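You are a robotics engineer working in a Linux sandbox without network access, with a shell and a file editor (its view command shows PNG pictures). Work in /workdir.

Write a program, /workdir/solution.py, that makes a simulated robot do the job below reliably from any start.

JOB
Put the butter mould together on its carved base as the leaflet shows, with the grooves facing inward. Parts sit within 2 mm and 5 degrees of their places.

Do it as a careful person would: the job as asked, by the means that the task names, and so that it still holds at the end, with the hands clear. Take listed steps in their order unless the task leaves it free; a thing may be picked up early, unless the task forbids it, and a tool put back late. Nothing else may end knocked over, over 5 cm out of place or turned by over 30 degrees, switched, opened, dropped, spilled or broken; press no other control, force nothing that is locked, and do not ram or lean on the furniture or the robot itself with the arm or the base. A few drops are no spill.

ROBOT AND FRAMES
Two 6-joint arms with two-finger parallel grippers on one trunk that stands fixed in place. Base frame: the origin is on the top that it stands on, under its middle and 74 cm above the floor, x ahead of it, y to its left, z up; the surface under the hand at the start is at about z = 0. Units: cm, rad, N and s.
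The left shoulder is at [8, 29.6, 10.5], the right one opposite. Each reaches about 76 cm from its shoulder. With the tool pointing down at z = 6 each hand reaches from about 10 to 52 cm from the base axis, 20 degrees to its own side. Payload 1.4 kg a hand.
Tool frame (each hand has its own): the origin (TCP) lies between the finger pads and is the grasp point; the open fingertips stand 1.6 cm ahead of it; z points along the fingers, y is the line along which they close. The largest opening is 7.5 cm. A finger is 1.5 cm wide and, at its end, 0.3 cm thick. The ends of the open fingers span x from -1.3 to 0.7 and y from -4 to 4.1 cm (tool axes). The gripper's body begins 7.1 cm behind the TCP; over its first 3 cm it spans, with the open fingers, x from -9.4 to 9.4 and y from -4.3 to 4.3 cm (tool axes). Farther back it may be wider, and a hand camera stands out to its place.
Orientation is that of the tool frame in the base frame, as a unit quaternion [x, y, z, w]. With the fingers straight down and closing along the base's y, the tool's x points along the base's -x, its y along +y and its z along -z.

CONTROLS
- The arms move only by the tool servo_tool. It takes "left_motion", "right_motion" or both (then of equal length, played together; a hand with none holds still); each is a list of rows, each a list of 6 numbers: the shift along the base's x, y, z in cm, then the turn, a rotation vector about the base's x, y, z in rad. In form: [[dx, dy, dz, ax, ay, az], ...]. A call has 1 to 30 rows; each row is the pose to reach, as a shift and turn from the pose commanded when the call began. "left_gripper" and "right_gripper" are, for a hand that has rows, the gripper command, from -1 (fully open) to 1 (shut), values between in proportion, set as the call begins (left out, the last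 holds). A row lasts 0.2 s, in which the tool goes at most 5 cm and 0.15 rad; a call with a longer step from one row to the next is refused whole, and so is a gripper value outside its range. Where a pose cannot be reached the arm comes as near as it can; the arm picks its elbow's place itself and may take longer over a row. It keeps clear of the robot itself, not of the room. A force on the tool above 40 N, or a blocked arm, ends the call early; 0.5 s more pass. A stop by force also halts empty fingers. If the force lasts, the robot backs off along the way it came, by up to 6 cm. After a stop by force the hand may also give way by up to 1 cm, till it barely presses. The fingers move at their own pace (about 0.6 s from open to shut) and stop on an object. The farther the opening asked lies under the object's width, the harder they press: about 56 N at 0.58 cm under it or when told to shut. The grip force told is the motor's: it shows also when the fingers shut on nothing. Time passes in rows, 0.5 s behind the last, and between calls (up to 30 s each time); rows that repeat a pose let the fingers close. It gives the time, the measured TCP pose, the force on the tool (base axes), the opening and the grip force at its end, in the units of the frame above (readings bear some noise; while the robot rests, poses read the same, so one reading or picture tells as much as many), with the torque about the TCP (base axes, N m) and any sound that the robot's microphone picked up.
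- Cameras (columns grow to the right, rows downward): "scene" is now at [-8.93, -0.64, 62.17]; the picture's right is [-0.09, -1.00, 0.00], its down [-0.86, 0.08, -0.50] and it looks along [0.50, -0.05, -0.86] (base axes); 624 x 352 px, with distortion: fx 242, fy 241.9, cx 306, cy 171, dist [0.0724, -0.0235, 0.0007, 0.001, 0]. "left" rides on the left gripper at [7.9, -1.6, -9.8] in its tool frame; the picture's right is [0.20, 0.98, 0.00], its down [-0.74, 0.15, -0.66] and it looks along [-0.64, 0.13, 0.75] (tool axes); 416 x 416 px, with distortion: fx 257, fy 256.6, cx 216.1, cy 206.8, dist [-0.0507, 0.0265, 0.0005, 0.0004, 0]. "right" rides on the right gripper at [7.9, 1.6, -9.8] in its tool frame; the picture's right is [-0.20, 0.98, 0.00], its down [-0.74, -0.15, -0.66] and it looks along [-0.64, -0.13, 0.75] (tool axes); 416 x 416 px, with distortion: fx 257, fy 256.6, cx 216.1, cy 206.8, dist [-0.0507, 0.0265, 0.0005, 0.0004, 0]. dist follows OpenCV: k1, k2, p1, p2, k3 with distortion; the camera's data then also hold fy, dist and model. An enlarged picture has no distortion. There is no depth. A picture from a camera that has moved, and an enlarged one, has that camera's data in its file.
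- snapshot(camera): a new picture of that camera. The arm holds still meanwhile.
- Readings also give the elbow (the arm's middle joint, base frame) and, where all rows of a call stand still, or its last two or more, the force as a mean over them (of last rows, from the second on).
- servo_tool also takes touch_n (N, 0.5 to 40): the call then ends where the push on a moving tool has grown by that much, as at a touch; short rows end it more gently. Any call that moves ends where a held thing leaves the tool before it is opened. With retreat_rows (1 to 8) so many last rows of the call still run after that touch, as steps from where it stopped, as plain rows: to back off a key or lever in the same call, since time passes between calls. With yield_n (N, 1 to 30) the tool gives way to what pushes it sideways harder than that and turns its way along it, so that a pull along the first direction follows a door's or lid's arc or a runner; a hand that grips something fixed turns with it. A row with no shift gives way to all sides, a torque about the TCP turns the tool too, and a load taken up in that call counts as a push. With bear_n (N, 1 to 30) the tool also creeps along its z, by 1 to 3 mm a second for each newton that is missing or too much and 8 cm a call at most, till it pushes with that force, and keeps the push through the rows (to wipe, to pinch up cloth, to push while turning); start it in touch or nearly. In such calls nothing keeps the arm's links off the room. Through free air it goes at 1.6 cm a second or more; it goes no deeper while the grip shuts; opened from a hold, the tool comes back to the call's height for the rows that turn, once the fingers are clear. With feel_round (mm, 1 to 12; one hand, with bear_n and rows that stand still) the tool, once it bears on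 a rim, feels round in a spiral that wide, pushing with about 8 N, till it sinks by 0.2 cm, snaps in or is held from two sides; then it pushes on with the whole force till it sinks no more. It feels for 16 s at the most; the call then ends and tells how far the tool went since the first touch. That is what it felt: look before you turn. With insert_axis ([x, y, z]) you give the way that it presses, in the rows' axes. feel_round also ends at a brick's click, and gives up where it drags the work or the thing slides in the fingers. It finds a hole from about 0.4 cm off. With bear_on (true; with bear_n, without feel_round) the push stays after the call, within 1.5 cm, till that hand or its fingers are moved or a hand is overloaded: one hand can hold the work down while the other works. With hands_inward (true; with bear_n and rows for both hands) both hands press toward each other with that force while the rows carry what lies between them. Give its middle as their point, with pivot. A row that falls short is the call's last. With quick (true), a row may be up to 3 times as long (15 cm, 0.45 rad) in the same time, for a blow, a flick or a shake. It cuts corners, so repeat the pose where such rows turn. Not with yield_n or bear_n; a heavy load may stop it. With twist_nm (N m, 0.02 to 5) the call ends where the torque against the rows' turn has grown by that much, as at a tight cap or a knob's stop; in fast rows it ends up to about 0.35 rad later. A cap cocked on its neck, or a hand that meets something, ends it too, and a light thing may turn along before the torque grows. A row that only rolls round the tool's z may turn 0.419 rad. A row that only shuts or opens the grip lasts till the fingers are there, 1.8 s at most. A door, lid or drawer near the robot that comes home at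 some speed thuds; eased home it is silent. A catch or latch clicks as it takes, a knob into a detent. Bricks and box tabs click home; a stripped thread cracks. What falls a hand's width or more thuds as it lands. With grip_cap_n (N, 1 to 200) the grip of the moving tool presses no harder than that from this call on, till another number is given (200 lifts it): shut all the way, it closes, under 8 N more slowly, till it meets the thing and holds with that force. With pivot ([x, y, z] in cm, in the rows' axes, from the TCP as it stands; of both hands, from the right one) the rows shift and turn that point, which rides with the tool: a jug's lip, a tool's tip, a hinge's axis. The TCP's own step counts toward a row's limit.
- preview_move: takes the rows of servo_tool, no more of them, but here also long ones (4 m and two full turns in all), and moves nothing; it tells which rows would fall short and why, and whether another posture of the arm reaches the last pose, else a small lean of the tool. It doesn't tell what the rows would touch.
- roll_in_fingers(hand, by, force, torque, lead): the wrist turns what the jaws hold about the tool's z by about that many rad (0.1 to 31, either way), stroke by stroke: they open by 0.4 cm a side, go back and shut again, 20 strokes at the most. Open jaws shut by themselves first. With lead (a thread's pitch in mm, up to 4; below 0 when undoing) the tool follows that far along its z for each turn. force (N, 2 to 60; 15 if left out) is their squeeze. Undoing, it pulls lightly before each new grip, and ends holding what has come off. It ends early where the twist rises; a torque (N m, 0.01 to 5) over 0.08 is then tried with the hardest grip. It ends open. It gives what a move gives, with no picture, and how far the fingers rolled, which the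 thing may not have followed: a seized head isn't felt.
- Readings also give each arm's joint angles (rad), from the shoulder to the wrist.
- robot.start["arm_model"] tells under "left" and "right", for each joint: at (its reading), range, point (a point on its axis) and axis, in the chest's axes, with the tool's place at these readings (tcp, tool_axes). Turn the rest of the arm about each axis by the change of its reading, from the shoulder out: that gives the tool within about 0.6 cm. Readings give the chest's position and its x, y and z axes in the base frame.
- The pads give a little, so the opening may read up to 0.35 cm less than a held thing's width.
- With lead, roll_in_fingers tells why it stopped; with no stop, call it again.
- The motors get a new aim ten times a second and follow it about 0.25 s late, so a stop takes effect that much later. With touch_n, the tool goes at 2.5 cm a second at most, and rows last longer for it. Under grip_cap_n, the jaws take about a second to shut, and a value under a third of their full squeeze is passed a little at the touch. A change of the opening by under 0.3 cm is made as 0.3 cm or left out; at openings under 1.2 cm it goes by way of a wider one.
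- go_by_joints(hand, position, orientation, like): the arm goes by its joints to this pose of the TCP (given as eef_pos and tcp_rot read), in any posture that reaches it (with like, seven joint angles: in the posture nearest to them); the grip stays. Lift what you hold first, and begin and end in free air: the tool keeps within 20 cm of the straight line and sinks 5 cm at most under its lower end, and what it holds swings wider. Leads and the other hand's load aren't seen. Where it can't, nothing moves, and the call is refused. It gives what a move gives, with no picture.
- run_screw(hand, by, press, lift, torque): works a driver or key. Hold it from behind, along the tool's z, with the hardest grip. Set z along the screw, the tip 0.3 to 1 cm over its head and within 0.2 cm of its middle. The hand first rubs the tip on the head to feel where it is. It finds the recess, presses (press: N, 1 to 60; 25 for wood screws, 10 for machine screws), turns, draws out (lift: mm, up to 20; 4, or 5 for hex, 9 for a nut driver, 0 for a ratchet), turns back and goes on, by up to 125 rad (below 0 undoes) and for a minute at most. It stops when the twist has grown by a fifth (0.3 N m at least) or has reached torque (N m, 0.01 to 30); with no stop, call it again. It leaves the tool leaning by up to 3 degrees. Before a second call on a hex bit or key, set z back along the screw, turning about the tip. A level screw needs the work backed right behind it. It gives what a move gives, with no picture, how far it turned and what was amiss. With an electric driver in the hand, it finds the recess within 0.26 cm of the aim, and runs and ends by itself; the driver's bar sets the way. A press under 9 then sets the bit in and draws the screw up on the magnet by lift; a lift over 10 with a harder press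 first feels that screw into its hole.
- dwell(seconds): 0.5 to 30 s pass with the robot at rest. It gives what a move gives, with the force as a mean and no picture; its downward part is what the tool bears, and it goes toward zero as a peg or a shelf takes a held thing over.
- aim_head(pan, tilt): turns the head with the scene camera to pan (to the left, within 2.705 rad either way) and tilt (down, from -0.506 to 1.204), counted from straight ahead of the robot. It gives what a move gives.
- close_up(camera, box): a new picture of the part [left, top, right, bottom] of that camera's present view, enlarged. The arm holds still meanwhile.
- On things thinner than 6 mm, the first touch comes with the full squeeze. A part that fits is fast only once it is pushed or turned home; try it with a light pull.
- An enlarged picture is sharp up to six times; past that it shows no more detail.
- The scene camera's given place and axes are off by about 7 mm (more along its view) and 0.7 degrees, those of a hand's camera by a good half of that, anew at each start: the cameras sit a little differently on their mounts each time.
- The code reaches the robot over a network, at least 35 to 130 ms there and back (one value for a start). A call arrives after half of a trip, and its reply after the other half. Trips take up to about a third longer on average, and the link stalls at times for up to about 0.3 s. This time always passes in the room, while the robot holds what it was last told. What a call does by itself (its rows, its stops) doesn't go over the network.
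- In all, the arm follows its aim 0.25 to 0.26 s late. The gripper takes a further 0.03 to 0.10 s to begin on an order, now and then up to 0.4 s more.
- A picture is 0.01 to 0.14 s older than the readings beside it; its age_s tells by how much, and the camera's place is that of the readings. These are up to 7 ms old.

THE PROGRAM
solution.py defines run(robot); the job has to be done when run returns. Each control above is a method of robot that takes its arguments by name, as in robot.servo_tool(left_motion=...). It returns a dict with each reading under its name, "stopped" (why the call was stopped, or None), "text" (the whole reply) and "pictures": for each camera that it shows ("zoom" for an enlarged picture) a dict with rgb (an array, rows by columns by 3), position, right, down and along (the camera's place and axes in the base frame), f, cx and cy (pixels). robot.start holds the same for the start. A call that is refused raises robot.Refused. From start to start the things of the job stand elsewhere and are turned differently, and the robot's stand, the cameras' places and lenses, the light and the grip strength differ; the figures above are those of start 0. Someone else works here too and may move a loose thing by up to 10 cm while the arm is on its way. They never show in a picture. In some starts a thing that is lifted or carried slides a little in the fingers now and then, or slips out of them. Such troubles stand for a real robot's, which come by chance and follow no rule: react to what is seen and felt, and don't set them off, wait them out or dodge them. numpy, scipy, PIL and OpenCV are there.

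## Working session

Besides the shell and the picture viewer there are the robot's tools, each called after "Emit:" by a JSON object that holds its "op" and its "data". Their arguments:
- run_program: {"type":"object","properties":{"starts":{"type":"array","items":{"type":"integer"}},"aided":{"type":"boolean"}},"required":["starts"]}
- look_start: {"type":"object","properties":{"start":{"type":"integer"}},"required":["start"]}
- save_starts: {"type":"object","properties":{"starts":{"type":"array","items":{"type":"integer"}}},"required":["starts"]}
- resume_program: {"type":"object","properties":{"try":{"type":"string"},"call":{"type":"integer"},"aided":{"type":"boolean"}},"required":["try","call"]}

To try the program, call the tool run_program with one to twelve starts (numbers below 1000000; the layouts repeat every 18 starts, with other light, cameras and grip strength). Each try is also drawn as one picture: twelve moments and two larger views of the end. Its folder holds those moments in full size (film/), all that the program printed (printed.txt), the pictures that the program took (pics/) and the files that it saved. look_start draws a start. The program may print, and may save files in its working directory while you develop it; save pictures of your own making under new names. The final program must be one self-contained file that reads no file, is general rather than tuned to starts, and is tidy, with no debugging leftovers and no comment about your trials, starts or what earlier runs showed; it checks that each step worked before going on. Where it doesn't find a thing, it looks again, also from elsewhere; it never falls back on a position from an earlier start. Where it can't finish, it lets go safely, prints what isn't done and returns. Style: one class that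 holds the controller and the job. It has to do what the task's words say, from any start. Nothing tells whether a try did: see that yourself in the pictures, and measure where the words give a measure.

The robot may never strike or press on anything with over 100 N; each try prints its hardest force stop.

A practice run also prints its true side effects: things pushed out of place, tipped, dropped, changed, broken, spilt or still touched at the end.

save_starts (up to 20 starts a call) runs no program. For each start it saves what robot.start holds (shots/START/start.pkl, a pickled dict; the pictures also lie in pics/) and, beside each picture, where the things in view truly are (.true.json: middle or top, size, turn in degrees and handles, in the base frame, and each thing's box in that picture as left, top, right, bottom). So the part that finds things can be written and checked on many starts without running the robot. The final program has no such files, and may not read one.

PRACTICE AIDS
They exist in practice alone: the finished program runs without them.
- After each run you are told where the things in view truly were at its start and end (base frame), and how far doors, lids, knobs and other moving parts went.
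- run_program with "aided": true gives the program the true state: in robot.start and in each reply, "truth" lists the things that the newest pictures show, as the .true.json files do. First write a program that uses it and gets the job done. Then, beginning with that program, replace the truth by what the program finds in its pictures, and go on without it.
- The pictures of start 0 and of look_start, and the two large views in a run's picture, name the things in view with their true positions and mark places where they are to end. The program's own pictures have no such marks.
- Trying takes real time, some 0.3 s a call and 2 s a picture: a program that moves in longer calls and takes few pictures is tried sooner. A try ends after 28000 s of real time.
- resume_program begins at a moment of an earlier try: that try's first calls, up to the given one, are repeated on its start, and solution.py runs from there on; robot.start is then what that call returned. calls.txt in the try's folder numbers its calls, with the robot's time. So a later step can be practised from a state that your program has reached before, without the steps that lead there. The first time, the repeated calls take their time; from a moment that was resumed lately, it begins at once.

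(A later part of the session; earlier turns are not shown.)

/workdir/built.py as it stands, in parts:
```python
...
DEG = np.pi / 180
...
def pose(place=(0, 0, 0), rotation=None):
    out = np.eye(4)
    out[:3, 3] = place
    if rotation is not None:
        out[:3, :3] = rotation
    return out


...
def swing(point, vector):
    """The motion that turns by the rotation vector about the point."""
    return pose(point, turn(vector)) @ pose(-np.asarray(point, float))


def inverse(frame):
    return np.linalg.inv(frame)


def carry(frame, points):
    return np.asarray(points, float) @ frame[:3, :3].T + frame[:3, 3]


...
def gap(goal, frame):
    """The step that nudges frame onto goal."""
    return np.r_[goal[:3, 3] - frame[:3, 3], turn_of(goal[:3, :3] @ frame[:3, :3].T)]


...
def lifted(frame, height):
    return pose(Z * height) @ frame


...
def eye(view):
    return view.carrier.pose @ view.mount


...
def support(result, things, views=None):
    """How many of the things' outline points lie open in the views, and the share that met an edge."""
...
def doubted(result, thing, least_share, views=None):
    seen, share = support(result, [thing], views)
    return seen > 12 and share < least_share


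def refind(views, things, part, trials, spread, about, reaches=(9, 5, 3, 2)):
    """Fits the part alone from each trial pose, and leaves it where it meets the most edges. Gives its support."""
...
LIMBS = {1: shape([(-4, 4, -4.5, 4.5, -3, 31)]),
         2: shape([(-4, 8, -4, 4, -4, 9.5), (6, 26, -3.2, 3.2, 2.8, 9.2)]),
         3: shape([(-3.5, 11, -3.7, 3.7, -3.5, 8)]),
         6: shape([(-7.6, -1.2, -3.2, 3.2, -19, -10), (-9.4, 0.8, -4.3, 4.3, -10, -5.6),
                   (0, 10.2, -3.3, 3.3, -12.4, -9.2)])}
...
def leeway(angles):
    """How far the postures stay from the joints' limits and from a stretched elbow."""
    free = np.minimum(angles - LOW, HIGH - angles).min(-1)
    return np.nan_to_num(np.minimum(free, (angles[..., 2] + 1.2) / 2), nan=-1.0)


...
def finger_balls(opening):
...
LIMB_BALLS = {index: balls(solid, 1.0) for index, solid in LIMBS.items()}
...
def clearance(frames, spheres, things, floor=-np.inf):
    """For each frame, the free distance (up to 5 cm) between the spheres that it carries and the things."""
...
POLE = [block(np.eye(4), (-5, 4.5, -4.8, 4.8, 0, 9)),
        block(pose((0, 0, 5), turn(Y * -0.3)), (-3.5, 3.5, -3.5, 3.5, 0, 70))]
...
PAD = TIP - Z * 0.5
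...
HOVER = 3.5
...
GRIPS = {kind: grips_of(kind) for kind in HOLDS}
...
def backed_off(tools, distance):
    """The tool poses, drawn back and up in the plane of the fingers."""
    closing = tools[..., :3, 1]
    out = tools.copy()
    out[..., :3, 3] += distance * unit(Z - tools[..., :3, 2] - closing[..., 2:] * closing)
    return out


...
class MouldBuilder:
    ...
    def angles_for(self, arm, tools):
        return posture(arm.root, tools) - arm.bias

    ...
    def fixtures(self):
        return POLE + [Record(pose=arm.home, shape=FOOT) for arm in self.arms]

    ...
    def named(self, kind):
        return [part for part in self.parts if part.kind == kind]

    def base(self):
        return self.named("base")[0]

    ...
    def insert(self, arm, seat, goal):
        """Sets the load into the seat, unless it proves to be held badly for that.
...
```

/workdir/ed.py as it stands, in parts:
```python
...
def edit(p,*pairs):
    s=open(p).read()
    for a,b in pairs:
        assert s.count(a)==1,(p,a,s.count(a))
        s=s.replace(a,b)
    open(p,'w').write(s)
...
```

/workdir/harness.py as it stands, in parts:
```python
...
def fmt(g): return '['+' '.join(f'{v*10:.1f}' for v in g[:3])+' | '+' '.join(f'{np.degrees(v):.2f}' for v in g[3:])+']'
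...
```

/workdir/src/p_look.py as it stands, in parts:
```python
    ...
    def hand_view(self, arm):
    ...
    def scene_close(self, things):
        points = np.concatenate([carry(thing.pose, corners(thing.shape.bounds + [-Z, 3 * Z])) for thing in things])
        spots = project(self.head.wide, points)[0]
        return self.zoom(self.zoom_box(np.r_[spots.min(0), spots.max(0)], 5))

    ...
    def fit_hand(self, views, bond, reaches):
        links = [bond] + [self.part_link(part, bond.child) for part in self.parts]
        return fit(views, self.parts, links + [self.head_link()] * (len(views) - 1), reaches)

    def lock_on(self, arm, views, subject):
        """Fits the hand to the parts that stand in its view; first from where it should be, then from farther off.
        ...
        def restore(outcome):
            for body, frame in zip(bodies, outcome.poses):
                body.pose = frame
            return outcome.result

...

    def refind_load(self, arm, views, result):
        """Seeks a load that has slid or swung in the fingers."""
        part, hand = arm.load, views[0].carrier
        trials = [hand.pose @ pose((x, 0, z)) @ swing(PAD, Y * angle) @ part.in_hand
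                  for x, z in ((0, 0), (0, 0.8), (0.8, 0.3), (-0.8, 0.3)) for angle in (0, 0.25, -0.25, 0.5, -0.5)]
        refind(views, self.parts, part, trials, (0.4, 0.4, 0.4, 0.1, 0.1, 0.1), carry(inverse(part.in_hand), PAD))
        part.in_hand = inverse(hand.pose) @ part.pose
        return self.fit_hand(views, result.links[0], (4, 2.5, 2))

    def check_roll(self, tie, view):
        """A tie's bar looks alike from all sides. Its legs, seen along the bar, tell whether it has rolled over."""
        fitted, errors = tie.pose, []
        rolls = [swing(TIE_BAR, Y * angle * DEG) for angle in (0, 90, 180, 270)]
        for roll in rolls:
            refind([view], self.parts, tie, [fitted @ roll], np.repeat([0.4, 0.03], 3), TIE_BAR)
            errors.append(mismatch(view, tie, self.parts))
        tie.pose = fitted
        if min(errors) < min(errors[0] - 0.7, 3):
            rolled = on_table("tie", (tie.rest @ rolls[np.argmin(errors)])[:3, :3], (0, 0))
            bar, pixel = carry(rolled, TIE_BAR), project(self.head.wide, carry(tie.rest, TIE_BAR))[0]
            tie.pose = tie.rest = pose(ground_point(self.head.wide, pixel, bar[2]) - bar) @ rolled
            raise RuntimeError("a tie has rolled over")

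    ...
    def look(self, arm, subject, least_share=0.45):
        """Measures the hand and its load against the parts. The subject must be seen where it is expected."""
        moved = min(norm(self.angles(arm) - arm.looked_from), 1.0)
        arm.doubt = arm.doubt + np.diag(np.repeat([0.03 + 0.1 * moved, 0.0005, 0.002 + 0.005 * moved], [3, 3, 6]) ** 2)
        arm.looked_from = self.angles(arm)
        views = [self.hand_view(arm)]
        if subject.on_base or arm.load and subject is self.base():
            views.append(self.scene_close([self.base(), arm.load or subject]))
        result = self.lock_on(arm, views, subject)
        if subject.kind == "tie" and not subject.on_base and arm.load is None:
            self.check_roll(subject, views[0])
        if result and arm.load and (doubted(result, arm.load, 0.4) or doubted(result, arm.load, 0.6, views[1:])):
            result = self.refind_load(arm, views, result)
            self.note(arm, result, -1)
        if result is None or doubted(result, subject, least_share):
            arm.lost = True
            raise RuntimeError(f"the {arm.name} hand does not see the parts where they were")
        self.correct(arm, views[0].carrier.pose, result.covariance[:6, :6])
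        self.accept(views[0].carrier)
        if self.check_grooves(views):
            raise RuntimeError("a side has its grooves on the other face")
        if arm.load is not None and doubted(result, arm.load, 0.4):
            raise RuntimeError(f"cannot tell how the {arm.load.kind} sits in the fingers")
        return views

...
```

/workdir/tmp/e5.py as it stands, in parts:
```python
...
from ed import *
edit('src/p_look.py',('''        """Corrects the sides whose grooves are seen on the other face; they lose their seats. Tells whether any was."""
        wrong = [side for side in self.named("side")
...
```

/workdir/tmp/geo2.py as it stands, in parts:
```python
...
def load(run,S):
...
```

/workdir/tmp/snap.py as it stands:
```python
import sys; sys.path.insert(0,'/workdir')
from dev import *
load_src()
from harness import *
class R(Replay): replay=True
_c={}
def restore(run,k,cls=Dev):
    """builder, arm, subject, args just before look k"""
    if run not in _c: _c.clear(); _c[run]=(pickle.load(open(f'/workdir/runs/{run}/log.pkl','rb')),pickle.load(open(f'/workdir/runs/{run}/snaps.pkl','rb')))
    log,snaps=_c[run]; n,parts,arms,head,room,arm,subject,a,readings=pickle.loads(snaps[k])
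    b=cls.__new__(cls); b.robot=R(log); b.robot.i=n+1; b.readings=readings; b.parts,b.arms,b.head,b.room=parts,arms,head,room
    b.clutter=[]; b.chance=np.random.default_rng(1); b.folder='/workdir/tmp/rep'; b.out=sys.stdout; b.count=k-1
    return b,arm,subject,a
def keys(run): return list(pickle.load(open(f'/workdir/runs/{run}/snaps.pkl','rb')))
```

```bash
cd /workdir && python3 - <<'E'
from ed import edit,between
import re
s=open('src/p_look.py').read()
a=s.index('    def refind_load'); b=s.index('    def check_roll')
s=s[:a]+'''    def refind_load(self, arm, views, result):
        """Seeks a load that may have slid or swung in the fingers. The fit stays unless another is clearly better."""
        part, hand, fitted = arm.load, views[0].carrier, arm.load.pose
        shifts, angles = ((0, 0), (0, 0.8), (0.8, 0.3), (-0.8, 0.3)), (0, 0.12, -0.12, 0.28, -0.28, 0.5, -0.5)
        trials = [hand.pose @ pose((x, 0, z)) @ swing(PAD, Y * angle) @ part.in_hand
                  for x, z in shifts for angle in angles]
        share = refind(views, self.parts, part, trials, np.repeat([0.4, 0.1], 3), carry(inverse(part.in_hand), PAD))[1]
        if share < support(result, [part])[1] + 0.07:
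            part.pose = fitted
            return result
        part.in_hand = inverse(hand.pose) @ part.pose
        return self.fit_hand(views, result.links[0], (4, 2.5, 2))

'''+s[b:]
open('src/p_look.py','w').write(s)
E
cat > tmp/t_load2.py <<'E'
import sys,re; sys.path.insert(0,'/workdir/tmp')
from snap import *
for run in sys.argv[1:]:
  for k in keys(run):
    b,arm,subject,a=restore(run,k)
    if arm.load is None: continue
    b.note=lambda *a:None
    if int(run[:3])<34: b.come_to_rest=lambda arm:None
    try:
        views=[b.hand_view(arm)]
        if subject.on_base or arm.load and subject is b.base(): views.append(b.scene_close([b.base(),arm.load]))
    except AssertionError: continue
    result=b.lock_on(arm,views,subject); part=arm.load; hand=views[0].carrier
    if not result or not doubted(result,part,0.76): continue
    s0=[support(result,[part],v) for v in [None]+[[v] for v in views]]
    pads=pose(carry(inverse(part.in_hand),PAD)); before=inverse(hand.pose)@part.pose@pads
    r2=b.refind_load(arm,views,result); s1=[support(r2,[part],v) for v in [None]+[[v] for v in views]]
    f=lambda s:' '.join(f'{n}:{x:.2f}' for n,x in s)
    print(run[4:],k,part.kind,f(s0),*(['->',f(s1),fmt(gap(inverse(hand.pose)@part.pose@pads,before))] if r2 is not result else []),flush=True)
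E
(python3 tmp/t_load2.py 034_start265 034_start275 034_start276 034_start283 034_start293 034_start294 031_start252 > tmp/l1.txt 2>&1 &); python3 tmp/t_load2.py 032_start25{5,6,7,8,9} 032_start260 028_start247 > tmp/l2.txt 2>&1; sleep 20; cat tmp/l1.txt tmp/l2.txt
```

```text
start265 80 plunger 39:0.69 26:0.69 13:0.69
start275 20 side 177:0.72 114:0.64 63:0.81 -> 170:0.82 113:0.79 57:0.86 [0.6 -0.1 1.3 | -0.10 -1.48 0.06]
start275 21 side 174:0.71 114:0.62 60:0.80 -> 170:0.83 114:0.79 56:0.88 [0.8 -0.0 1.0 | -0.04 -1.50 0.03]
start275 22 side 148:0.67 99:0.59 49:0.76 -> 156:0.81 105:0.77 51:0.86 [0.9 -0.1 1.3 | -0.00 -1.52 0.05]
start275 23 side 141:0.65 87:0.49 54:0.80 -> 146:0.78 93:0.74 53:0.83 [0.9 -0.2 1.3 | 0.35 -1.45 -0.03]
start275 24 side 136:0.60 88:0.45 48:0.75 -> 161:0.81 115:0.78 46:0.86 [1.1 0.5 0.6 | -0.47 -1.34 0.00]
start275 25 side 143:0.66 87:0.48 56:0.81 -> 159:0.78 113:0.78 46:0.80 [1.0 -0.2 1.2 | 0.33 -1.47 0.04]
start275 26 side 149:0.67 107:0.62 42:0.76 -> 143:0.74 88:0.66 55:0.82 [1.1 0.3 0.9 | -0.11 -1.36 -0.07]
start275 27 side 140:0.69 92:0.59 48:0.79 -> 174:0.75 116:0.75 58:0.76 [0.2 1.0 -1.2 | -1.12 -3.09 -0.25]
start275 28 side 143:0.63 88:0.46 55:0.79 -> 141:0.74 86:0.66 55:0.81 [0.9 -0.0 1.0 | 0.14 -1.49 -0.02]
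start275 29 side 146:0.65 101:0.55 45:0.78 -> 159:0.81 108:0.77 51:0.86 [0.9 -0.0 1.3 | 0.09 -1.54 -0.07]
start275 30 side 134:0.65 88:0.50 46:0.81 -> 170:0.82 109:0.75 61:0.90 [1.7 -0.4 0.3 | 1.12 -1.35 0.10]
start275 31 side 135:0.60 87:0.44 48:0.77 -> 133:0.72 88:0.65 45:0.80 [1.0 0.0 0.9 | 0.21 -1.98 -0.02]
start275 32 side 142:0.66 101:0.58 41:0.78 -> 153:0.82 104:0.76 49:0.89 [0.9 0.0 1.1 | 0.10 -1.51 -0.04]
start275 33 side 151:0.69 110:0.64 41:0.76 -> 165:0.78 112:0.76 53:0.81 [0.9 0.0 1.4 | 0.01 -1.54 -0.10]
start275 34 side 155:0.56 102:0.47 53:0.68 -> 165:0.92 111:0.92 54:0.91 [3.3 0.4 3.9 | 0.31 -4.25 0.01]
start275 35 side 145:0.58 96:0.43 49:0.75 -> 146:0.77 93:0.73 53:0.81 [3.1 0.3 2.7 | 0.49 -3.65 -0.33]
start275 36 side 129:0.57 85:0.37 44:0.78 -> 152:0.82 102:0.77 50:0.89 [2.6 0.6 2.6 | -1.07 -3.41 0.26]
start275 37 side 130:0.60 82:0.36 48:0.82 -> 131:0.80 86:0.75 45:0.86 [2.8 0.1 2.1 | 0.86 -3.09 -0.27]
start275 38 side 133:0.60 85:0.40 48:0.80 -> 127:0.81 81:0.76 46:0.86 [2.9 0.1 1.9 | 0.37 -3.11 -0.02]
start275 39 side 130:0.56 83:0.31 47:0.82 -> 154:0.82 109:0.79 45:0.86 [3.7 0.2 0.3 | -1.03 -2.57 0.31]
start275 40 side 136:0.64 88:0.48 48:0.83 -> 146:0.80 94:0.76 52:0.85 [3.5 -0.2 -0.1 | 0.47 -2.18 -0.29]
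start275 66 board 94:0.75 41:0.74 53:0.75 -> 83:0.86 40:0.65 43:1.00 [-0.9 0.7 -1.0 | 1.67 -0.11 -1.78]
start275 70 board 33:0.75 12:0.50 21:0.86 -> 34:0.79 13:0.65 21:0.86 [-0.0 0.1 0.2 | 0.37 -0.55 -0.67]
start275 84 tie 37:0.75 37:0.75 -> 38:0.86 38:0.86 [-1.9 -0.4 4.5 | -0.26 -0.50 -0.66]
start294 51 tie 51:0.68 51:0.68 -> 81:0.99 81:0.99 [1.1 -0.6 -2.0 | 4.75 -9.87 0.80]
start294 52 tie 51:0.68 51:0.68 -> 79:0.99 79:0.99 [2.4 -0.9 -0.4 | 4.82 -11.32 0.79]
start257 18 side 161:0.66 133:0.62 28:0.75
start257 32 board 49:0.35 49:0.35 -> 43:0.93 43:0.93 [-10.1 -1.4 -1.1 | -0.50 2.11 0.33]
start257 68 tie 32:0.50 32:0.50 -> 47:0.66 47:0.66 [2.1 2.4 9.4 | -6.87 7.22 0.77]
start258 57 tie 53:0.67 53:0.67 -> 51:1.00 51:1.00 [9.1 -0.6 3.5 | 2.68 -14.27 -1.54]
start258 58 tie 51:0.69 51:0.69 -> 53:0.97 53:0.97 [7.3 -0.8 4.0 | 3.25 -7.25 -0.09]
start259 70 tie 34:0.73 34:0.73 -> 37:0.85 37:0.85 [-1.0 1.2 4.1 | -0.94 0.79 -0.82]
start260 53 tie 31:0.73 17:0.51 14:0.96
start260 54 tie 42:0.58 26:0.41 16:0.83 -> 65:0.77 51:0.73 14:0.92 [4.7 -0.0 -0.9 | 4.20 -7.33 0.93]
start260 55 tie 39:0.74 26:0.67 13:0.87 -> 51:0.93 38:0.91 13:0.96 [-2.9 -0.8 4.1 | 4.84 8.28 2.38]
```

```bash
cd /workdir && python3 - <<'E'
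from ed import edit
edit('src/p_look.py',('(doubted(result, arm.load, 0.4) or doubted(result, arm.load, 0.6, views[1:]))','(doubted(result, arm.load, 0.7) or doubted(result, arm.load, 0.6, views[1:]))'))
E
cat src/d_arm.py src/h_grips.py; cat tmp/t_plan.py
```

```text
# ---------------------------------------------------------------- arms

SHOULDERS = {"left": (6, 30, 10.5), "right": (6, -30, 10.5)}
LOW = np.array([-2.55, -1.536, -1.536, -1.536, -1.536, -2.06])
HIGH = np.array([2.55, 2.06, 1.483, 1.536, 1.536, 2.06])
AXES = [2, 1, 1, 1, 2, 0]
OFFSETS = [(0, 0, 0), (2, 0, 0), (0, 0, 26.4), (24.5, 0, 6), (7.4, 0, 0), (0, 0, 0)]
FLANGE = pose((16.63, 0, -4.4), [[0, 0, 1], [0, 1, 0], [-1, 0, 0]])
SWEEP = np.array([40, 40, 35, 20, 18, 9])
FULL_OPENING = 7.5
TIP = np.array([0.1, 0, 1.3])
FINGER = np.array([(-4.55, 0.11, -3.5), (-0.59, -0.09, 1.2), (0.76, -0.09, 1.2),
                   (0.76, 0.2, 1.2), (0.75, 0.67, -1.41), (0.8, 1.7, -4.0)])
FOOT = shape([(-5, 3.3, -10.3, 10.3, -10.5, -9), (-5, 5, -5, 5, -10.5, 4)])
LIMBS = {1: shape([(-4, 4, -4.5, 4.5, -3, 31)]),
         2: shape([(-4, 8, -4, 4, -4, 9.5), (6, 26, -3.2, 3.2, 2.8, 9.2)]),
         3: shape([(-3.5, 11, -3.7, 3.7, -3.5, 8)]),
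         6: shape([(-7.6, -1.2, -3.2, 3.2, -19, -10), (-9.4, 0.8, -4.3, 4.3, -10, -5.6),
                   (0, 10.2, -3.3, 3.3, -12.4, -9.2)])}
PAWS = shape([(-5, 0.8, -5.5, 5.5, -5.6, 1.4)])


def chain(root, angles):
    """The frames of an arm's six links and of its tool, for any number of postures."""
    frames, frame = [], root
    for axis, offset, angle in zip(AXES, OFFSETS, np.moveaxis(np.asarray(angles, float), -1, 0)):
        joint = np.tile(pose(offset), angle.shape + (1, 1))
        a, b = (axis + 1) % 3, (axis + 2) % 3
        joint[..., a, a] = joint[..., b, b] = np.cos(angle)
        joint[..., b, a], joint[..., a, b] = np.sin(angle), -np.sin(angle)
        frame = frame @ joint
        frames.append(frame)
    return np.stack(frames + [frame @ FLANGE], -3)


def posture(root, tools):
    """The joint angles that bring the tool to the poses; NaN where the arm is too short."""
    wrist = inverse(root) @ tools @ inverse(FLANGE)
    x, y, z = np.moveaxis(wrist[..., :3, 3], -1, 0)
    yaw = np.arctan2(y, x)
    cos, sin = np.cos(yaw)[..., None], np.sin(yaw)[..., None]
    outward = cos * wrist[..., 0, :3] + sin * wrist[..., 1, :3]
    sideways = cos * wrist[..., 1, :3] - sin * wrist[..., 0, :3]
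    pitch = np.arctan2(-wrist[..., 2, 0], outward[..., 0])
    reach, rise = np.hypot(x, y) - 2 - 7.4 * np.cos(pitch), z + 7.4 * np.sin(pitch)
    span = np.hypot(reach, rise)
    with np.errstate(invalid="ignore"):
        upper = np.arctan2(rise, reach) + np.arccos((26.4 ** 2 + span ** 2 - 24.5 ** 2 - 6 ** 2) / (52.8 * span))
    fore = np.arctan2(6, 24.5) - np.arctan2(rise - 26.4 * np.sin(upper), reach - 26.4 * np.cos(upper))
    return np.stack([yaw, np.pi / 2 - upper, fore + upper - np.pi / 2, pitch - fore,
                     np.arcsin(np.clip(sideways[..., 0], -1, 1)),
                     np.arctan2(-sideways[..., 2], sideways[..., 1])], -1)


def leeway(angles):
    """How far the postures stay from the joints' limits and from a stretched elbow."""
    free = np.minimum(angles - LOW, HIGH - angles).min(-1)
    return np.nan_to_num(np.minimum(free, (angles[..., 2] + 1.2) / 2), nan=-1.0)


def balls(solid, margin):
    """Spheres (x, y, z, radius) that fill the solid's boxes and mark their corners."""
    out = []
    for box in solid.boxes:
        radius = (box[1] - box[0]).min() / 2
        counts = np.ceil((box[1] - box[0]) / max(2 * radius, 1.5) + 0.5).astype(int)
        lines = [np.unique(np.linspace(a + radius, b - radius, n).round(3)) for a, b, n in zip(*box, counts)]
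        out += [(*centre, radius + margin) for centre in itertools.product(*lines)]
        out += [(*corner, margin / 2) for corner in corners(box)]
    return np.array(out)


def finger_balls(opening):
    levels = [(TIP[2], -0.65, 0.3, 0.02), (0.5, -1.2, 0.42, 0.1), (-0.4, -2, 0.55, 0.2), (-1.4, -2.8, 0.75, 0.3),
              (-2.7, -3.9, 1.25, 0.4), (-4, -5, 1.8, 0.5), (-5.6, -9.3, 2.3, 0.5)]
    out = []
    for (z, back, thickness, margin), side in itertools.product(levels, (1, -1)):
        for x in np.linspace(back, 0.8, min(5, int(2.5 - back))):
            out.append((x, side * (opening / 2 + thickness), z, margin))
            if z > -2:
                out.append((x, side * opening / 2, z, min(margin, 0.15)))
    return np.array(out)


LIMB_BALLS = {index: balls(solid, 1.0) for index, solid in LIMBS.items()}


def box_distance(points, boxes):
    beyond = np.maximum(boxes[..., 0, :] - points, points - boxes[..., 1, :])
    return np.sqrt((np.maximum(beyond, 0) ** 2).sum(-1)) + np.minimum(beyond.max(-1), 0)


def clearance(frames, spheres, things, floor=-np.inf):
    """For each frame, the free distance (up to 5 cm) between the spheres that it carries and the things."""
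    points = spheres[:, :3] @ frames[:, :3, :3].transpose(0, 2, 1) + frames[:, None, :3, 3]
    radii = spheres[:, 3]
    least = np.minimum((points[..., 2] - radii).min(1) - floor, 5.0)
    middle = spheres[:, :3].mean(0)
    extent = (np.linalg.norm(spheres[:, :3] - middle, axis=1) + radii).max()
    middles = frames[:, :3, :3] @ middle + frames[:, :3, 3]
    for thing in things:
        into = inverse(thing.pose)
        near = np.flatnonzero(box_distance(carry(into, middles), thing.shape.bounds) - extent < least)
        if len(near):
            local = carry(into, points[near])
            free = box_distance(local, thing.shape.bounds) - radii
            rows, columns = np.nonzero(free < least[near, None])
            free[rows, columns] = box_distance(local[rows, columns, None], thing.shape.boxes).min(1) - radii[columns]
            least[near] = np.minimum(least[near], free.min(1))
    return least


# ---------------------------------------------------------------- grips and seats

PAD = TIP - Z * 0.5
SPARE = 2.0
HOVER = 3.5
RIM = 7.6
HOLDS = {"base": [(Y, 5.84, (0, 0, z), 0) for z in (2.1, 2.3)],
         "side": [(Y, 1.4, (x, 0, 5), abs(x) / 3.5) for x in (-3.5, 0, 3.5)]
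         + [(Z, 6.2, (x, 0, 3.1), 2) for x in (-4, 4)],
         "board": [(X, 0.8, (0, y, 4.4), abs(y) / 1.5) for y in (-1.5, 0, 1.5)]
         + [(Z, 5.4, (0, y, 2.7), 2) for y in (-2.3, 2.3)] + [(Y, 6.9, (0, 0, 4.2), 4)],
         "tie": [(X, 1.1, (0, 0, z), 0) for z in (2.2, 2.4, 2.6)] + [(X, 1.1, (0, y, 1.9), 1) for y in (-3.8, 0, 3.8)]
         + [(Z, 1.2, (0, y, 2), 2) for y in (-3, 0, 3)],
         "plunger": [(turn(Z * a * DEG) @ X, 3.0, (0, 0, 7.1), 0) for a in range(0, 180, 20)]
         + [(Z, 1.25, (x, y, 0.62), 3) for x in (-4.4, 4.4) for y in (-2, 2)]}
SEATS = {"side": [flat_pose(0, -3.7, 1.4, 0), flat_pose(0, 3.7, 1.4, np.pi)],
         "board": [pose((5.8, 0, 2.2)), pose((-5.8, 0, 2.2))],
         "tie": [pose((7.4, 0, 5.8)), pose((-7.4, 0, 5.8))],
         "plunger": [pose((0, 0, 2.2))]}
DEPTHS = {"base": 1.5, "side": 0.8, "board": 5.4, "tie": 1.4, "plunger": 5.4}
CLEAN_FIT = {"side": 0.72, "board": 0.72, "tie": 0.88, "plunger": 0.62}
TIPPED = {"side": Y * 90 * DEG, "board": X * 90 * DEG, "tie": X * 90 * DEG, "plunger": X * 101 * DEG}
TWISTS = (0, 20, -20, 40, -40, 55, -55)


def opening_for(width):
    return np.minimum(width + np.where(width < 5, SPARE, 1.15), FULL_OPENING)


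def sunk(frames, thin, half):
    """The tool poses, shifted across a flat part till the fingertips are all but level with its far face."""
    tips = finger_balls(0)
    tips = tips[tips[:, 2] > 0]
    down = np.sign(frames[:, :3, 2] @ thin + 1e-6)[:, None] * thin
    return np.array([pose(way * (half - 0.05 - (carry(frame, tips[:, :3]) @ way + tips[:, 3]).max())) @ frame
                     for frame, way in zip(frames, down)])


def grips_of(kind):
    """Tool poses in the part's frame, from all round each hold (closing axis, width, pads' place, cost)."""
    tools, widths, costs = [], [], []
    part = Record(pose=np.eye(4), shape=SHAPES[kind])
    pad = np.array([(x, 0, z, 1) for x in np.linspace(-0.55, 0.7, 6) for z in TIP[2] - np.arange(0.05, 1.2, 0.1)])
    size = part.shape.bounds[1] - part.shape.bounds[0]
    for closing, width, place, cost in HOLDS[kind]:
        ways = [turn(closing * a * DEG) @ (Y if closing[2] else Z) for a in np.arange(0, 360, 7.5)]
        frames = np.array([pose(place, np.c_[np.cross(y, z), y, z]) @ pose(-PAD)
                           for z in ways for y in (closing, -closing)])
        if size.min() < 2 and not closing[size.argmin()]:
            frames = sunk(frames, np.eye(3)[size.argmin()], size.min() / 2)
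        spheres = np.r_[LIMB_BALLS[6], finger_balls(opening_for(width))]
        touching = (box_distance((pad @ frames.transpose(0, 2, 1))[..., None, :3], part.shape.boxes).min(2) < 0).mean(1)
        usable = (clearance(frames, spheres, [part]) > 0) & (touching > (0.27 if cost < 2 else 0.15))
        tools += list(frames[usable])
        widths += [width] * usable.sum()
        costs += list(cost + 0.5 * (1 - touching[usable]))
    tools = np.array(tools)
    return Record(tools=tools, pads=(tools @ pose(PAD))[:, :3, 3], widths=np.array(widths), costs=np.array(costs))


GRIPS = {kind: grips_of(kind) for kind in HOLDS}


def present_grip(part):
    return Record(tools=inverse(part.in_hand)[None], widths=np.array([part.width]), costs=np.zeros(1))


def backed_off(tools, distance):
    """The tool poses, drawn back and up in the plane of the fingers."""
    closing = tools[..., :3, 1]
    out = tools.copy()
    out[..., :3, 3] += distance * unit(Z - tools[..., :3, 2] - closing[..., 2:] * closing)
    return out


def alike(kind, frame):
    """The poses in which a part looks the same."""
    return [frame] if kind in ("base", "side") else [frame, frame @ HALF_TURN]


def nearest(kind, seat, frame):
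    return min(alike(kind, seat), key=lambda same: norm(gap(frame, same)[3:]))


def misfit(kind, frame, seat):
    """How far a part is seen from the seat, where 1 is the limit. Heights are seen less exactly than places."""
    middle = pose(SHAPES[kind].bounds.mean(0))
    error = gap(frame @ middle, nearest(kind, seat, frame) @ middle)
    return max(abs(error[0]) / 0.2, abs(error[1]) / 0.3, abs(error[2]) / 0.5, norm(error[3:]) / (5 * DEG))
import sys; sys.path.insert(0,'/workdir')
from dev import *
G=load_src(); globals().update(G)
np.set_printoptions(precision=2,suppress=True,linewidth=170)
LAY=pickle.load(open('tmp/layouts.pkl','rb'))
print({k:len(g.tools) for k,g in GRIPS.items()})
def setup(s):
    d=glob.glob(f'runs/00[89]_start{s}')
    d=d[0] if d else 'runs/009_start0' 
    log=pickle.load(open(d+'/log.pkl','rb')); r=Replay(log); b=MouldBuilder(r)
    r.i=[e[0] for e in log].index('aim_head'); b.readings=log[r.i-1][2]
    b.map_room()
    b.parts=truth_of(LAY[s],G)
    if not glob.glob(f'runs/00[89]_start{s}'):
        o=[o for o in LAY[s] if 'leaflet' in o['name']][0]
        b.room=[t for t in b.room if t.pose[2,2]>.99]
        f=flat_pose(*o['centre'][:2],0,np.radians(o['yaw']))@pose((0,-9.3,0))
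        b.room.append(block(f @ pose(rotation=turn(X * -27 * DEG)), (-22, 22, -1, 25, -12, 31)))
        b.bare=b.table.copy()
    return b
for s in map(int,sys.argv[1:] or range(18)):
    b=setup(s); t=time.time(); out=[]
    for kind in SEATS:
        free=list(SEATS[kind])
        for part in b.named(kind):
            for n in range(4):
                o=b.plan(part,free,b.arms,.07); tw=np.degrees(gap(o.tool,part.pose@o.grip)[5])
                z=o.grip[:3,2]; 
                out.append(f"{kind[:2]}:{o.arm.name[0]}{o.cost:.1f}/{np.degrees(np.arccos(-z[2])):.0f}"+(f'~{tw:.0f}' if abs(tw)>1 else '')+('' if o.seat is not None else f'>({o.goal[0,3]:.0f},{o.goal[1,3]:.0f})'))
                if o.cost==np.inf: break
                part.pose=part.rest=o.goal if o.seat is None else b.base().pose@o.goal
                if o.seat is not None:
                    free=[f for f in free if f is not o.seat]; break
    print(s,round(time.time()-t,1),' '.join(out))
```

```bash
cd /workdir && grep -h JAM runs/029_start0/dev.txt runs/030_start*/dev.txt | cut -c1-150 | awk '{$1="";$2="";print}' | head -80; cat > tmp/t_foot.py <<'E'
import sys; sys.path.insert(0,'/workdir/tmp')
from snap import *
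b,arm,subject,a=restore('034_start276',47)
tie=[p for p in b.named('tie') if p.seat is None][0]
print(tie.pose[:3,3],arm.root[:3,3],arm.bias)
grips=GRIPS['tie']
for ar in b.arms:
  for tw in (0,20,-20,40,-40):
    frames=np.array([swing(pl,Z*tw*DEG) for pl in carry(tie.pose,grips.pads)])@tie.pose; tools=frames@grips.tools
    st=[tools,backed_off(tools,HOVER),lifted(tools,2)]
    lw=np.min([leeway(b.angles_for(ar,s)) for s in st],0); ok=np.flatnonzero(lw>0.005)
    if not len(ok): print(ar.name,tw,'no reach',lw.max()); continue
    T=[]
    for s in st:
        fr=b.frames(ar,b.angles_for(ar,s[ok])); sp=np.r_[LIMB_BALLS[6],finger_balls(3.1+abs(tw)/12)]
        things=b.room+POLE+[p for p in b.parts if p is not tie]
        T.append(np.c_[clearance(fr[:,6],sp,things,0),clearance(fr[:,6],sp,b.fixtures()[len(POLE):]),clearance(inverse(fr[:,1])@fr[:,6],sp,[Record(pose=np.eye(4),shape=LIMBS[1])])+.5,(inverse(fr[:,0])@fr[:,4])[:,0,3]-3, np.min([clearance(fr[:,k],LIMB_BALLS[k],things) for k in(1,2,3)],0)])
    T=np.min(T,0); good=T[:,0]>0; o=np.argsort(-np.where(good,T[:,1:].min(1),-9))[:3]
    for i in o: print(ar.name,tw,len(ok),'terms',T[i],'lw',round(lw[ok[i]],2),'pad',grips.pads[ok[i]],'z',tools[ok[i],:3,2],b.angles_for(ar,tools[ok[i]]))
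E
python3 tmp/t_foot.py
```

```text
  JAM left [ 0.05 -0.79 1.01 1.33 -0.66 -0.39] [-2.71] would meet the robot's body; short by 0.7 cm and 0.035 rad)
  JAM left [-0.57 -0.79 0.78 1.46 0.33 -0.7 ] [-1.78] would meet the robot's body; short by 1.6 cm and 0.052 rad)
  JAM left [-0.73 -0.67 0.7 1.46 0.3 0.19] [-1.91] would meet the robot's body; short by 0.9 cm and 0.105 rad)
  JAM left [ 0.1 -1.22 0.81 1.46 -0.26 -0.57] [-1.08] would meet the robot's body; short by 1.2 cm and 0.035 rad)
  JAM left [ 0.15 -0.25 0.66 1.42 -0.54 0.37] [-1.22] would meet the robot's body; short by 1.1 cm and 0.052 rad)
  JAM left [ 0.1 -0.75 0.86 1.12 0.77 -0.7 ] [-3.2] would meet the robot's body; short by 0.8 cm and 0.035 rad)
  JAM left [-0.18 -0.58 0.84 0.86 -0.41 0.31] [-0.67] would meet the robot's body; short by 0.3 cm and 0.017 rad)
  JAM left [-1.23 -1.36 1.02 1.3 0.74 1.05] [-1.29] would meet the robot's body; short by 0.8 cm and 0.087 rad)
  JAM left [-0.13 -0.92 0.94 1.05 0.18 -0.39] [-3.9] rm would meet the robot's body; short by 0.5 cm and 0.0 rad)
  JAM left [-0.04 -0.99 0.75 1.21 0.34 0.16] [-1.47] m would meet the robot's body; short by 1.5 cm and 0.07 rad)
  JAM left [ 0.02 -0.83 0.76 1.14 0.42 0.14] [-0.87] would meet the robot's body; short by 1.2 cm and 0.052 rad)
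  JAM left [ 0.14 -0.54 0.84 1.25 -0.33 -0.03] [-3.62] none
  JAM right [ 0.74 -0.66 0.71 1.42 -0.3 -0.17] [-1.96] would meet the robot's body; short by 0.4 cm and 0.035 rad)
  JAM right [ 0.31 -0.97 0.74 1.22 -0.13 -0.16] [-1.37] would meet the robot's body; short by 0.8 cm and 0.035 rad)
  JAM right [ 0.72 -0.44 0.77 1.35 0.15 -0.49] [-2.02] would meet the robot's body; short by 0.7 cm and 0.052 rad)
  JAM right [ 0.44 -1.02 0.99 1.06 -0.17 0.71] [-2.15] none
  JAM right [ 0.48 -0.54 0.88 1.41 -0.24 -1.35] [-0.6] would meet the robot's body; short by 0.4 cm and 0.052 rad)
  JAM right [-0.09 -0.88 0.87 1.37 -0.2 -0.75] [-1.58] would meet the robot's body; short by 0.7 cm and 0.052 rad)
  JAM right [-0. -0.95 0.83 1.35 0.05 0.77] [-0.42] would meet the robot's body; short by 1.5 cm and 0.035 rad)
  JAM right [ 0.93 -0.72 0.86 1.08 -0.63 0.58] [-2.85] none
  JAM right [-0.19 -0.57 0.75 1.14 0.47 -0.54] [-0.78] would meet the robot's body; short by 0.7 cm and 0.035 rad)
  JAM right [-0.09 -1.03 1.02 1.19 -0.51 -1.52] [-0.85] would meet the robot's body; short by 0.4 cm and 0.052 rad)
  JAM right [ 0.94 -0.33 0.82 0.97 -0.19 0.16] [-2.47] none
  JAM right [ 0.76 -0.78 0.71 1.42 -0.07 0.05] [-1.62] m would meet the robot's body; short by 1.0 cm and 0.07 rad)
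  JAM left [ 2.14 -0.83 0.7 2.4 0.17 -2.93] [-3.64] m would meet the robot's body; short by 0.7 cm and 0.07 rad)
  JAM right [-0.24 -1.24 0.98 1.24 0.09 1.3 ] [-0.87] would meet the robot's body; short by 0.6 cm and 0.035 rad)
  JAM right [ 0.18 -1.12 0.77 1.11 -0.08 -0.31] [-0.92] would meet the robot's body; short by 0.6 cm and 0.035 rad)
  JAM right [ 0.4 -0.45 0.98 1.31 -0.43 -1.14] [-0.13] would meet the robot's body; short by 0.6 cm and 0.087 rad)
  JAM right [ 0.68 -0.72 0.75 1.24 -0.44 -0.11] [-1.64] would meet the robot's body; short by 1.1 cm and 0.087 rad)
  JAM right [ 0.04 -0.86 0.7 1.3 0.54 -0.5 ] [-1.08] m would meet the robot's body; short by 1.2 cm and 0.07 rad)
  JAM right [-0.01 -0.2 0.72 1.39 0.02 -0.29] [-2.05] would meet the robot's body; short by 0.3 cm and 0.017 rad)
  JAM right [-0.14 -0.98 0.76 1.44 0.29 -0.84] [-0.5] would meet the robot's body; short by 0.4 cm and 0.035 rad)
  JAM right [ 0.52 -0.69 0.76 1.21 -0.11 -0.27] [-1.61] would meet the robot's body; short by 0.8 cm and 0.052 rad)
  JAM right [ 0.66 -0.91 0.94 1.28 -0.32 -1.59] [-1.5] would meet the robot's body; short by 0.3 cm and 0.035 rad)
  JAM right [ 0.21 -1.17 0.6 1.41 -0.02 0.54] [0.33] s end (1 is at the shoulder); short by 1.0 cm and 0.017 rad)
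  JAM right [ 0.39 -0.73 0.71 1.31 -0.56 0.08] [-1.41] m would meet the robot's body; short by 0.9 cm and 0.07 rad)
  JAM right [ 0.27 -1.07 0.9 1.05 -0.31 0.62] [-2.74] none
[ 16.11 -25.67  -0.  ] [  6.93 -30.74  10.54] [-0.    0.02 -0.    0.05 -0.01 -0.01]
left 0 45 terms [-4.52  5.    5.5  36.9  -5.13] lw 0.05 pad [ 0.33 -3.    2.  ] z [-0.17 -0.99 -0.  ] [-1.09  0.99  0.36 -1.39 -0.65 -1.58]
left 0 45 terms [-3.3  -3.1   5.5  36.85 -5.5 ] lw 0.07 pad [ 0.2 -3.   2. ] z [ 0.58 -0.82 -0.  ] [-1.6   0.98  0.37 -1.37  0.65  1.57]
left 0 45 terms [-3.3  -3.1   5.5  39.13 -5.01] lw 0.15 pad [ 0.27 -3.    2.  ] z [ 0.68 -0.74 -0.  ] [-1.63  1.01  0.27 -1.31  0.81  1.57]
left 20 117 terms [-3.29 -0.41  5.5  48.3   4.28] lw 0.06 pad [0.  0.  2.2] z [-0.29 -0.25 -0.92] [-1.21  1.07 -0.89  1.22 -0.38 -1.93]
left 20 117 terms [-3.26  0.86  5.5  47.7   2.57] lw 0.15 pad [0.  0.  2.2] z [-0.38 -0.32 -0.87] [-1.18  1.01 -0.71  1.07 -0.5  -1.91]
left 20 117 terms [-3.27  1.92  5.5  47.24  0.66] lw 0.15 pad [0.  0.  2.2] z [-0.47 -0.39 -0.79] [-1.15  0.98 -0.58  0.93 -0.63 -1.91]
left -20 43 terms [-4.4   5.    5.5  40.31 -5.32] lw 0.1 pad [ 0.37 -3.    2.  ] z [-0.71 -0.71  0.  ] [-1.06  1.03  0.28 -1.38 -1.29  1.53]
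left -20 43 terms [-4.4   5.    5.5  37.87 -4.79] lw 0.06 pad [ 0.34 -3.    2.  ] z [-0.61 -0.79  0.  ] [-1.09  0.99  0.38 -1.42 -1.12  1.55]
left -20 43 terms [-4.52  5.    5.5  43.63 -4.88] lw 0.26 pad [ 0.33 -3.    2.  ] z [-0.5  -0.87 -0.  ] [-1.03  1.11  0.05 -1.21 -1.06 -1.59]
left 40 100 terms [-2.23 -2.56  5.5  48.78  5.  ] lw 0.1 pad [0.  0.  2.2] z [-0.25 -0.43 -0.87] [-1.33  1.01 -0.86  1.   -0.36  0.69]
left 40 100 terms [-2.73 -1.51  5.5  47.07  5.  ] lw 0.29 pad [0.  0.  2.2] z [-0.3  -0.53 -0.79] [-1.3   0.86 -0.55  0.73 -0.45  0.68]
left 40 100 terms [-2.77 -0.26  5.5  45.5   4.48] lw 0.41 pad [0.  0.  2.2] z [-0.35 -0.61 -0.71] [-1.27  0.77 -0.33  0.5  -0.55  0.65]
left -40 116 terms [ 1.03 -3.69  5.5  48.63  2.5 ] lw 0.16 pad [0.  0.  1.9] z [ 0.66 -0.24 -0.71] [-1.55  1.   -0.78  0.98  0.72 -1.06]
left -40 116 terms [ 1.33 -3.69  5.5  48.63  2.52] lw 0.15 pad [0.  0.  2.2] z [ 0.66 -0.24 -0.71] [-1.55  1.   -0.79  0.99  0.72 -1.06]
left -40 116 terms [ 1.53 -3.69  5.5  48.63  2.52] lw 0.14 pad [0.  0.  2.4] z [ 0.66 -0.24 -0.71] [-1.55  1.   -0.8   1.    0.72 -1.06]
right 0 142 terms [ 0.39 -2.48 -1.83 15.86  5.  ] lw 0.47 pad [ 0.  -3.8  1.9] z [-0.  0. -1.] [ 0.44 -0.26  0.88  0.9   0.01  0.09]
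right 0 142 terms [ 0.17 -2.14 -3.44 14.3   5.  ] lw 0.34 pad [0.  0.  2.6] z [-0.12 -0.04 -0.99] [ 0.45 -0.28  0.9   1.04  0.03  0.1 ]
right 0 142 terms [ 0.04 -2.3  -3.51 14.3   5.  ] lw 0.35 pad [0.  0.  2.4] z [-0.12 -0.04 -0.99] [ 0.45 -0.28  0.91  1.03  0.03  0.1 ]
right 20 178 terms [ 0.34 -2.61 -3.41 13.34  5.  ] lw 0.52 pad [ 0.  -3.8  1.9] z [ 0.1   0.08 -0.99] [ 0.5  -0.42  0.96  0.85  0.04 -0.2 ]
right 20 178 terms [ 0.84 -2.9  -4.7  12.06  5.  ] lw 0.37 pad [0.  0.  2.6] z [-0. -0. -1.] [ 0.56 -0.45  0.97  1.    0.02 -0.13]
right 20 178 terms [ 0.65 -3.1  -4.8  12.06  5.  ] lw 0.38 pad [0.  0.  2.4] z [-0. -0. -1.] [ 0.56 -0.44  0.97  0.99  0.02 -0.13]
right -20 168 terms [ 0.08  0.97  0.19 19.64  5.  ] lw 0.35 pad [ 0.  -3.8  1.9] z [-0.26 -0.   -0.97] [0.29 0.01 0.74 1.03 0.09 0.28]
right -20 168 terms [ 0.11  3.03 -0.45 20.95  5.  ] lw 0.19 pad [0.  0.  1.9] z [-0.61 -0.   -0.79] [0.22 0.29 0.68 1.19 0.14 0.18]
right -20 168 terms [ 0.3   3.16 -0.45 20.96  5.  ] lw 0.18 pad [0.  0.  2.2] z [-0.61 -0.   -0.79] [0.22 0.28 0.68 1.21 0.14 0.18]
right 40 201 terms [ 0.42 -0.52 -2.16 13.1   5.  ] lw 0.51 pad [ 0.  -3.8  1.9] z [ 0.06  0.11 -0.99] [ 0.54 -0.42  0.97  0.87  0.08 -0.5 ]
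right 40 201 terms [ 1.21 -1.24 -2.31 10.92  5.  ] lw 0.45 pad [ 0.  -3.8  1.9] z [ 0.13  0.22 -0.97] [ 0.46 -0.56  1.03  0.83  0.16 -0.57]
right 40 201 terms [ 1.03 -1.96 -2.43  5.13  5.  ] lw 0.24 pad [ 0.  -3.8  1.9] z [ 0.35  0.61 -0.71] [-0.18 -0.93  1.25  0.89  0.74 -1.1 ]
right -40 218 terms [ 0.99  2.32 -1.17 19.56  5.  ] lw 0.21 pad [0.  0.  2.2] z [-0.57  0.21 -0.79] [0.01 0.23 0.74 1.17 0.22 0.3 ]
right -40 218 terms [ 1.19  2.45 -1.17 19.56  5.  ] lw 0.2 pad [0.  0.  2.4] z [-0.57  0.21 -0.79] [0.01 0.23 0.74 1.18 0.22 0.3 ]
right -40 218 terms [ 1.39  2.59 -1.18 19.57  5.  ] lw 0.19 pad [0.  0.  2.6] z [-0.57  0.21 -0.79] [0.01 0.22 0.74 1.19 0.22 0.3 ]grep: runs/029_start0/dev.txt: No such file or directory
```

```bash
cd /workdir && python3 - <<'E'
import re,glob,collections,numpy as np
S=collections.defaultdict(lambda:[0,0])
for d in sorted(glob.glob('/workdir/runs/0*_start*')):
    try: L=open(d+'/dev.txt').read().splitlines()
    except: continue
    plan=None
    for i,l in enumerate(L):
        m=re.search(r' plan (\w+) at (\[.*?\]).*twist (-?\d+) pad \[(.*?)\]',l)
        if m: plan=m
        if 'at grip' in l and plan and abs(int(plan.group(3)))>10:
            pad=[float(x) for x in plan.group(4).split()]
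            bad=i+1<len(L) and 'TROUBLE' in L[i+1]
            key=(plan.group(1),abs(int(plan.group(3))),'end' if max(abs(pad[0]),abs(pad[1]))>1 else 'mid')
            S[key][bad]+=1
            if bad or abs(int(plan.group(3)))>30: print(d[-12:],l.split()[0],key,plan.group(2),L[i+1][:70] if bad else '')
for k in sorted(S): print(k,S[k])
E
```

```text
/015_start54 200 ('tie', 40, 'mid') [ 62.68 -19.3 ] 
/015_start59 213 ('tie', 40, 'mid') [ 70.31 -29.72] 
/016_start67 131 ('board', 40, 'mid') [ 60.66 -35.25] 
/016_start70 61 ('side', 40, 'mid') [42.31 44.73] 
/017_start13 181 ('board', 40, 'end') [ 58.01 -34.5 ] 
s/019_start0 207 ('tie', 55, 'mid') [ 62.65 -19.79] 
021_start108 205 ('tie', 55, 'mid') [ 63.9  -19.95] 
022_start113 211 ('tie', 40, 'mid') [ 68.39 -29.3 ] 
022_start121 145 ('board', 40, 'end') [ 58.45 -33.8 ] 
023_start126 319 ('tie', 20, 'mid') [ 43.82 -18.93] 321 499s TROUBLE the fingers missed the tie
023_start126 377 ('tie', 20, 'mid') [ 43.56 -18.91] 379 590s TROUBLE the fingers missed the tie
023_start126 434 ('tie', 55, 'mid') [ 61.91 -18.91] 
023_start127 87 ('side', 40, 'mid') [50.7  35.61] 
023_start128 365 ('tie', 40, 'mid') [ 40.8  -31.31] 
023_start129 364 ('tie', 55, 'end') [ 65.26 -33.97] 366 564s TROUBLE the fingers missed the tie
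023_start130 118 ('side', 55, 'mid') [ 56.   -10.63] 120 180s TROUBLE the fingers missed the side
023_start135 416 ('tie', 40, 'mid') [ 25.77 -12.72] 418 575s TROUBLE the fingers missed the tie
023_start135 447 ('tie', 40, 'mid') [ 26.23 -12.91] 449 612s TROUBLE the fingers missed the tie
023_start135 489 ('tie', 40, 'mid') [ 25.59 -12.57] 491 664s TROUBLE the fingers missed the tie
023_start135 509 ('tie', 40, 'mid') [ 25.86 -12.87] 511 691s TROUBLE the fingers missed the tie
023_start135 540 ('tie', 40, 'mid') [ 25.58 -12.56] 542 730s TROUBLE the fingers missed the tie
023_start135 572 ('tie', 55, 'mid') [ 25.65 -12.94] 574 772s TROUBLE the fingers missed the tie
023_start135 593 ('tie', 55, 'mid') [ 25.42 -12.61] 595 798s TROUBLE the fingers missed the tie
023_start136 434 ('tie', 40, 'mid') [ 44.99 -43.13] 436 688s TROUBLE the fingers missed the tie
023_start139 336 ('tie', 20, 'mid') [30.12 -2.52] 338 508s TROUBLE the fingers missed the tie
023_start139 357 ('tie', 20, 'mid') [30.15 -2.39] 359 546s TROUBLE the fingers missed the tie
023_start139 378 ('tie', 20, 'mid') [29.88 -2.05] 380 580s TROUBLE the fingers missed the tie
023_start139 458 ('tie', 40, 'mid') [29.56 -2.37] 460 722s TROUBLE the fingers missed the tie
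023_start139 477 ('tie', 40, 'mid') [29.55 -2.4 ] 479 758s TROUBLE the fingers missed the tie
023_start139 496 ('tie', 40, 'mid') [29.28 -2.32] 498 791s TROUBLE the fingers missed the tie
023_start139 515 ('tie', 55, 'mid') [30.28 -2.35] 517 827s TROUBLE the fingers missed the tie
023_start139 535 ('tie', 55, 'mid') [29.64 -2.37] 537 864s TROUBLE the fingers missed the tie
023_start139 555 ('tie', 55, 'mid') [30.22 -2.64] 557 901s TROUBLE the fingers missed the tie
023_start139 575 ('tie', 20, 'mid') [29.68 -2.34] 577 937s TROUBLE the fingers missed the tie
023_start139 593 ('tie', 40, 'mid') [29.29 -2.34] 595 969s TROUBLE the fingers missed the tie
023_start142 114 ('side', 55, 'mid') [ 25.44 -16.97] 
024_start126 194 ('tie', 40, 'mid') [ 62.82 -18.63] 
024_start131 212 ('tie', 40, 'mid') [ 68.97 -29.88] 
024_start142 60 ('side', 40, 'mid') [43.07 45.6 ] 
026_start214 63 ('side', 40, 'mid') [42.79 45.41] 
026_start220 292 ('tie', 40, 'end') [15.72 15.68] 
026_start221 218 ('tie', 40, 'mid') [ 66.92 -29.26] 
026_start232 60 ('side', 40, 'mid') [42.87 44.56] 
028_start247 146 ('board', 40, 'mid') [ 58.45 -34.56] 
031_start252 370 ('tie', 55, 'mid') [ 63.46 -19.17] 
032_start257 360 ('tie', 40, 'mid') [ 68.79 -29.93] 
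034_start275 383 ('tie', 40, 'mid') [ 68.77 -30.4 ] 
034_start276 240 ('tie', 55, 'end') [ 16.04 -25.81] 242 340s TROUBLE the fingers missed the tie
034_start283 133 ('board', 40, 'mid') [ 58.05 -36.9 ] 
034_start293 221 ('tie', 40, 'mid') [ 71.29 -30.55] 
('board', 20, 'mid') [8, 0]
('board', 40, 'end') [2, 0]
('board', 40, 'mid') [3, 0]
('side', 20, 'end') [1, 0]
('side', 20, 'mid') [13, 0]
('side', 40, 'mid') [5, 0]
('side', 55, 'mid') [1, 1]
('tie', 20, 'end') [4, 0]
('tie', 20, 'mid') [13, 6]
('tie', 40, 'end') [1, 0]
('tie', 40, 'mid') [10, 10]
('tie', 55, 'end') [0, 2]
('tie', 55, 'mid') [4, 5]
```

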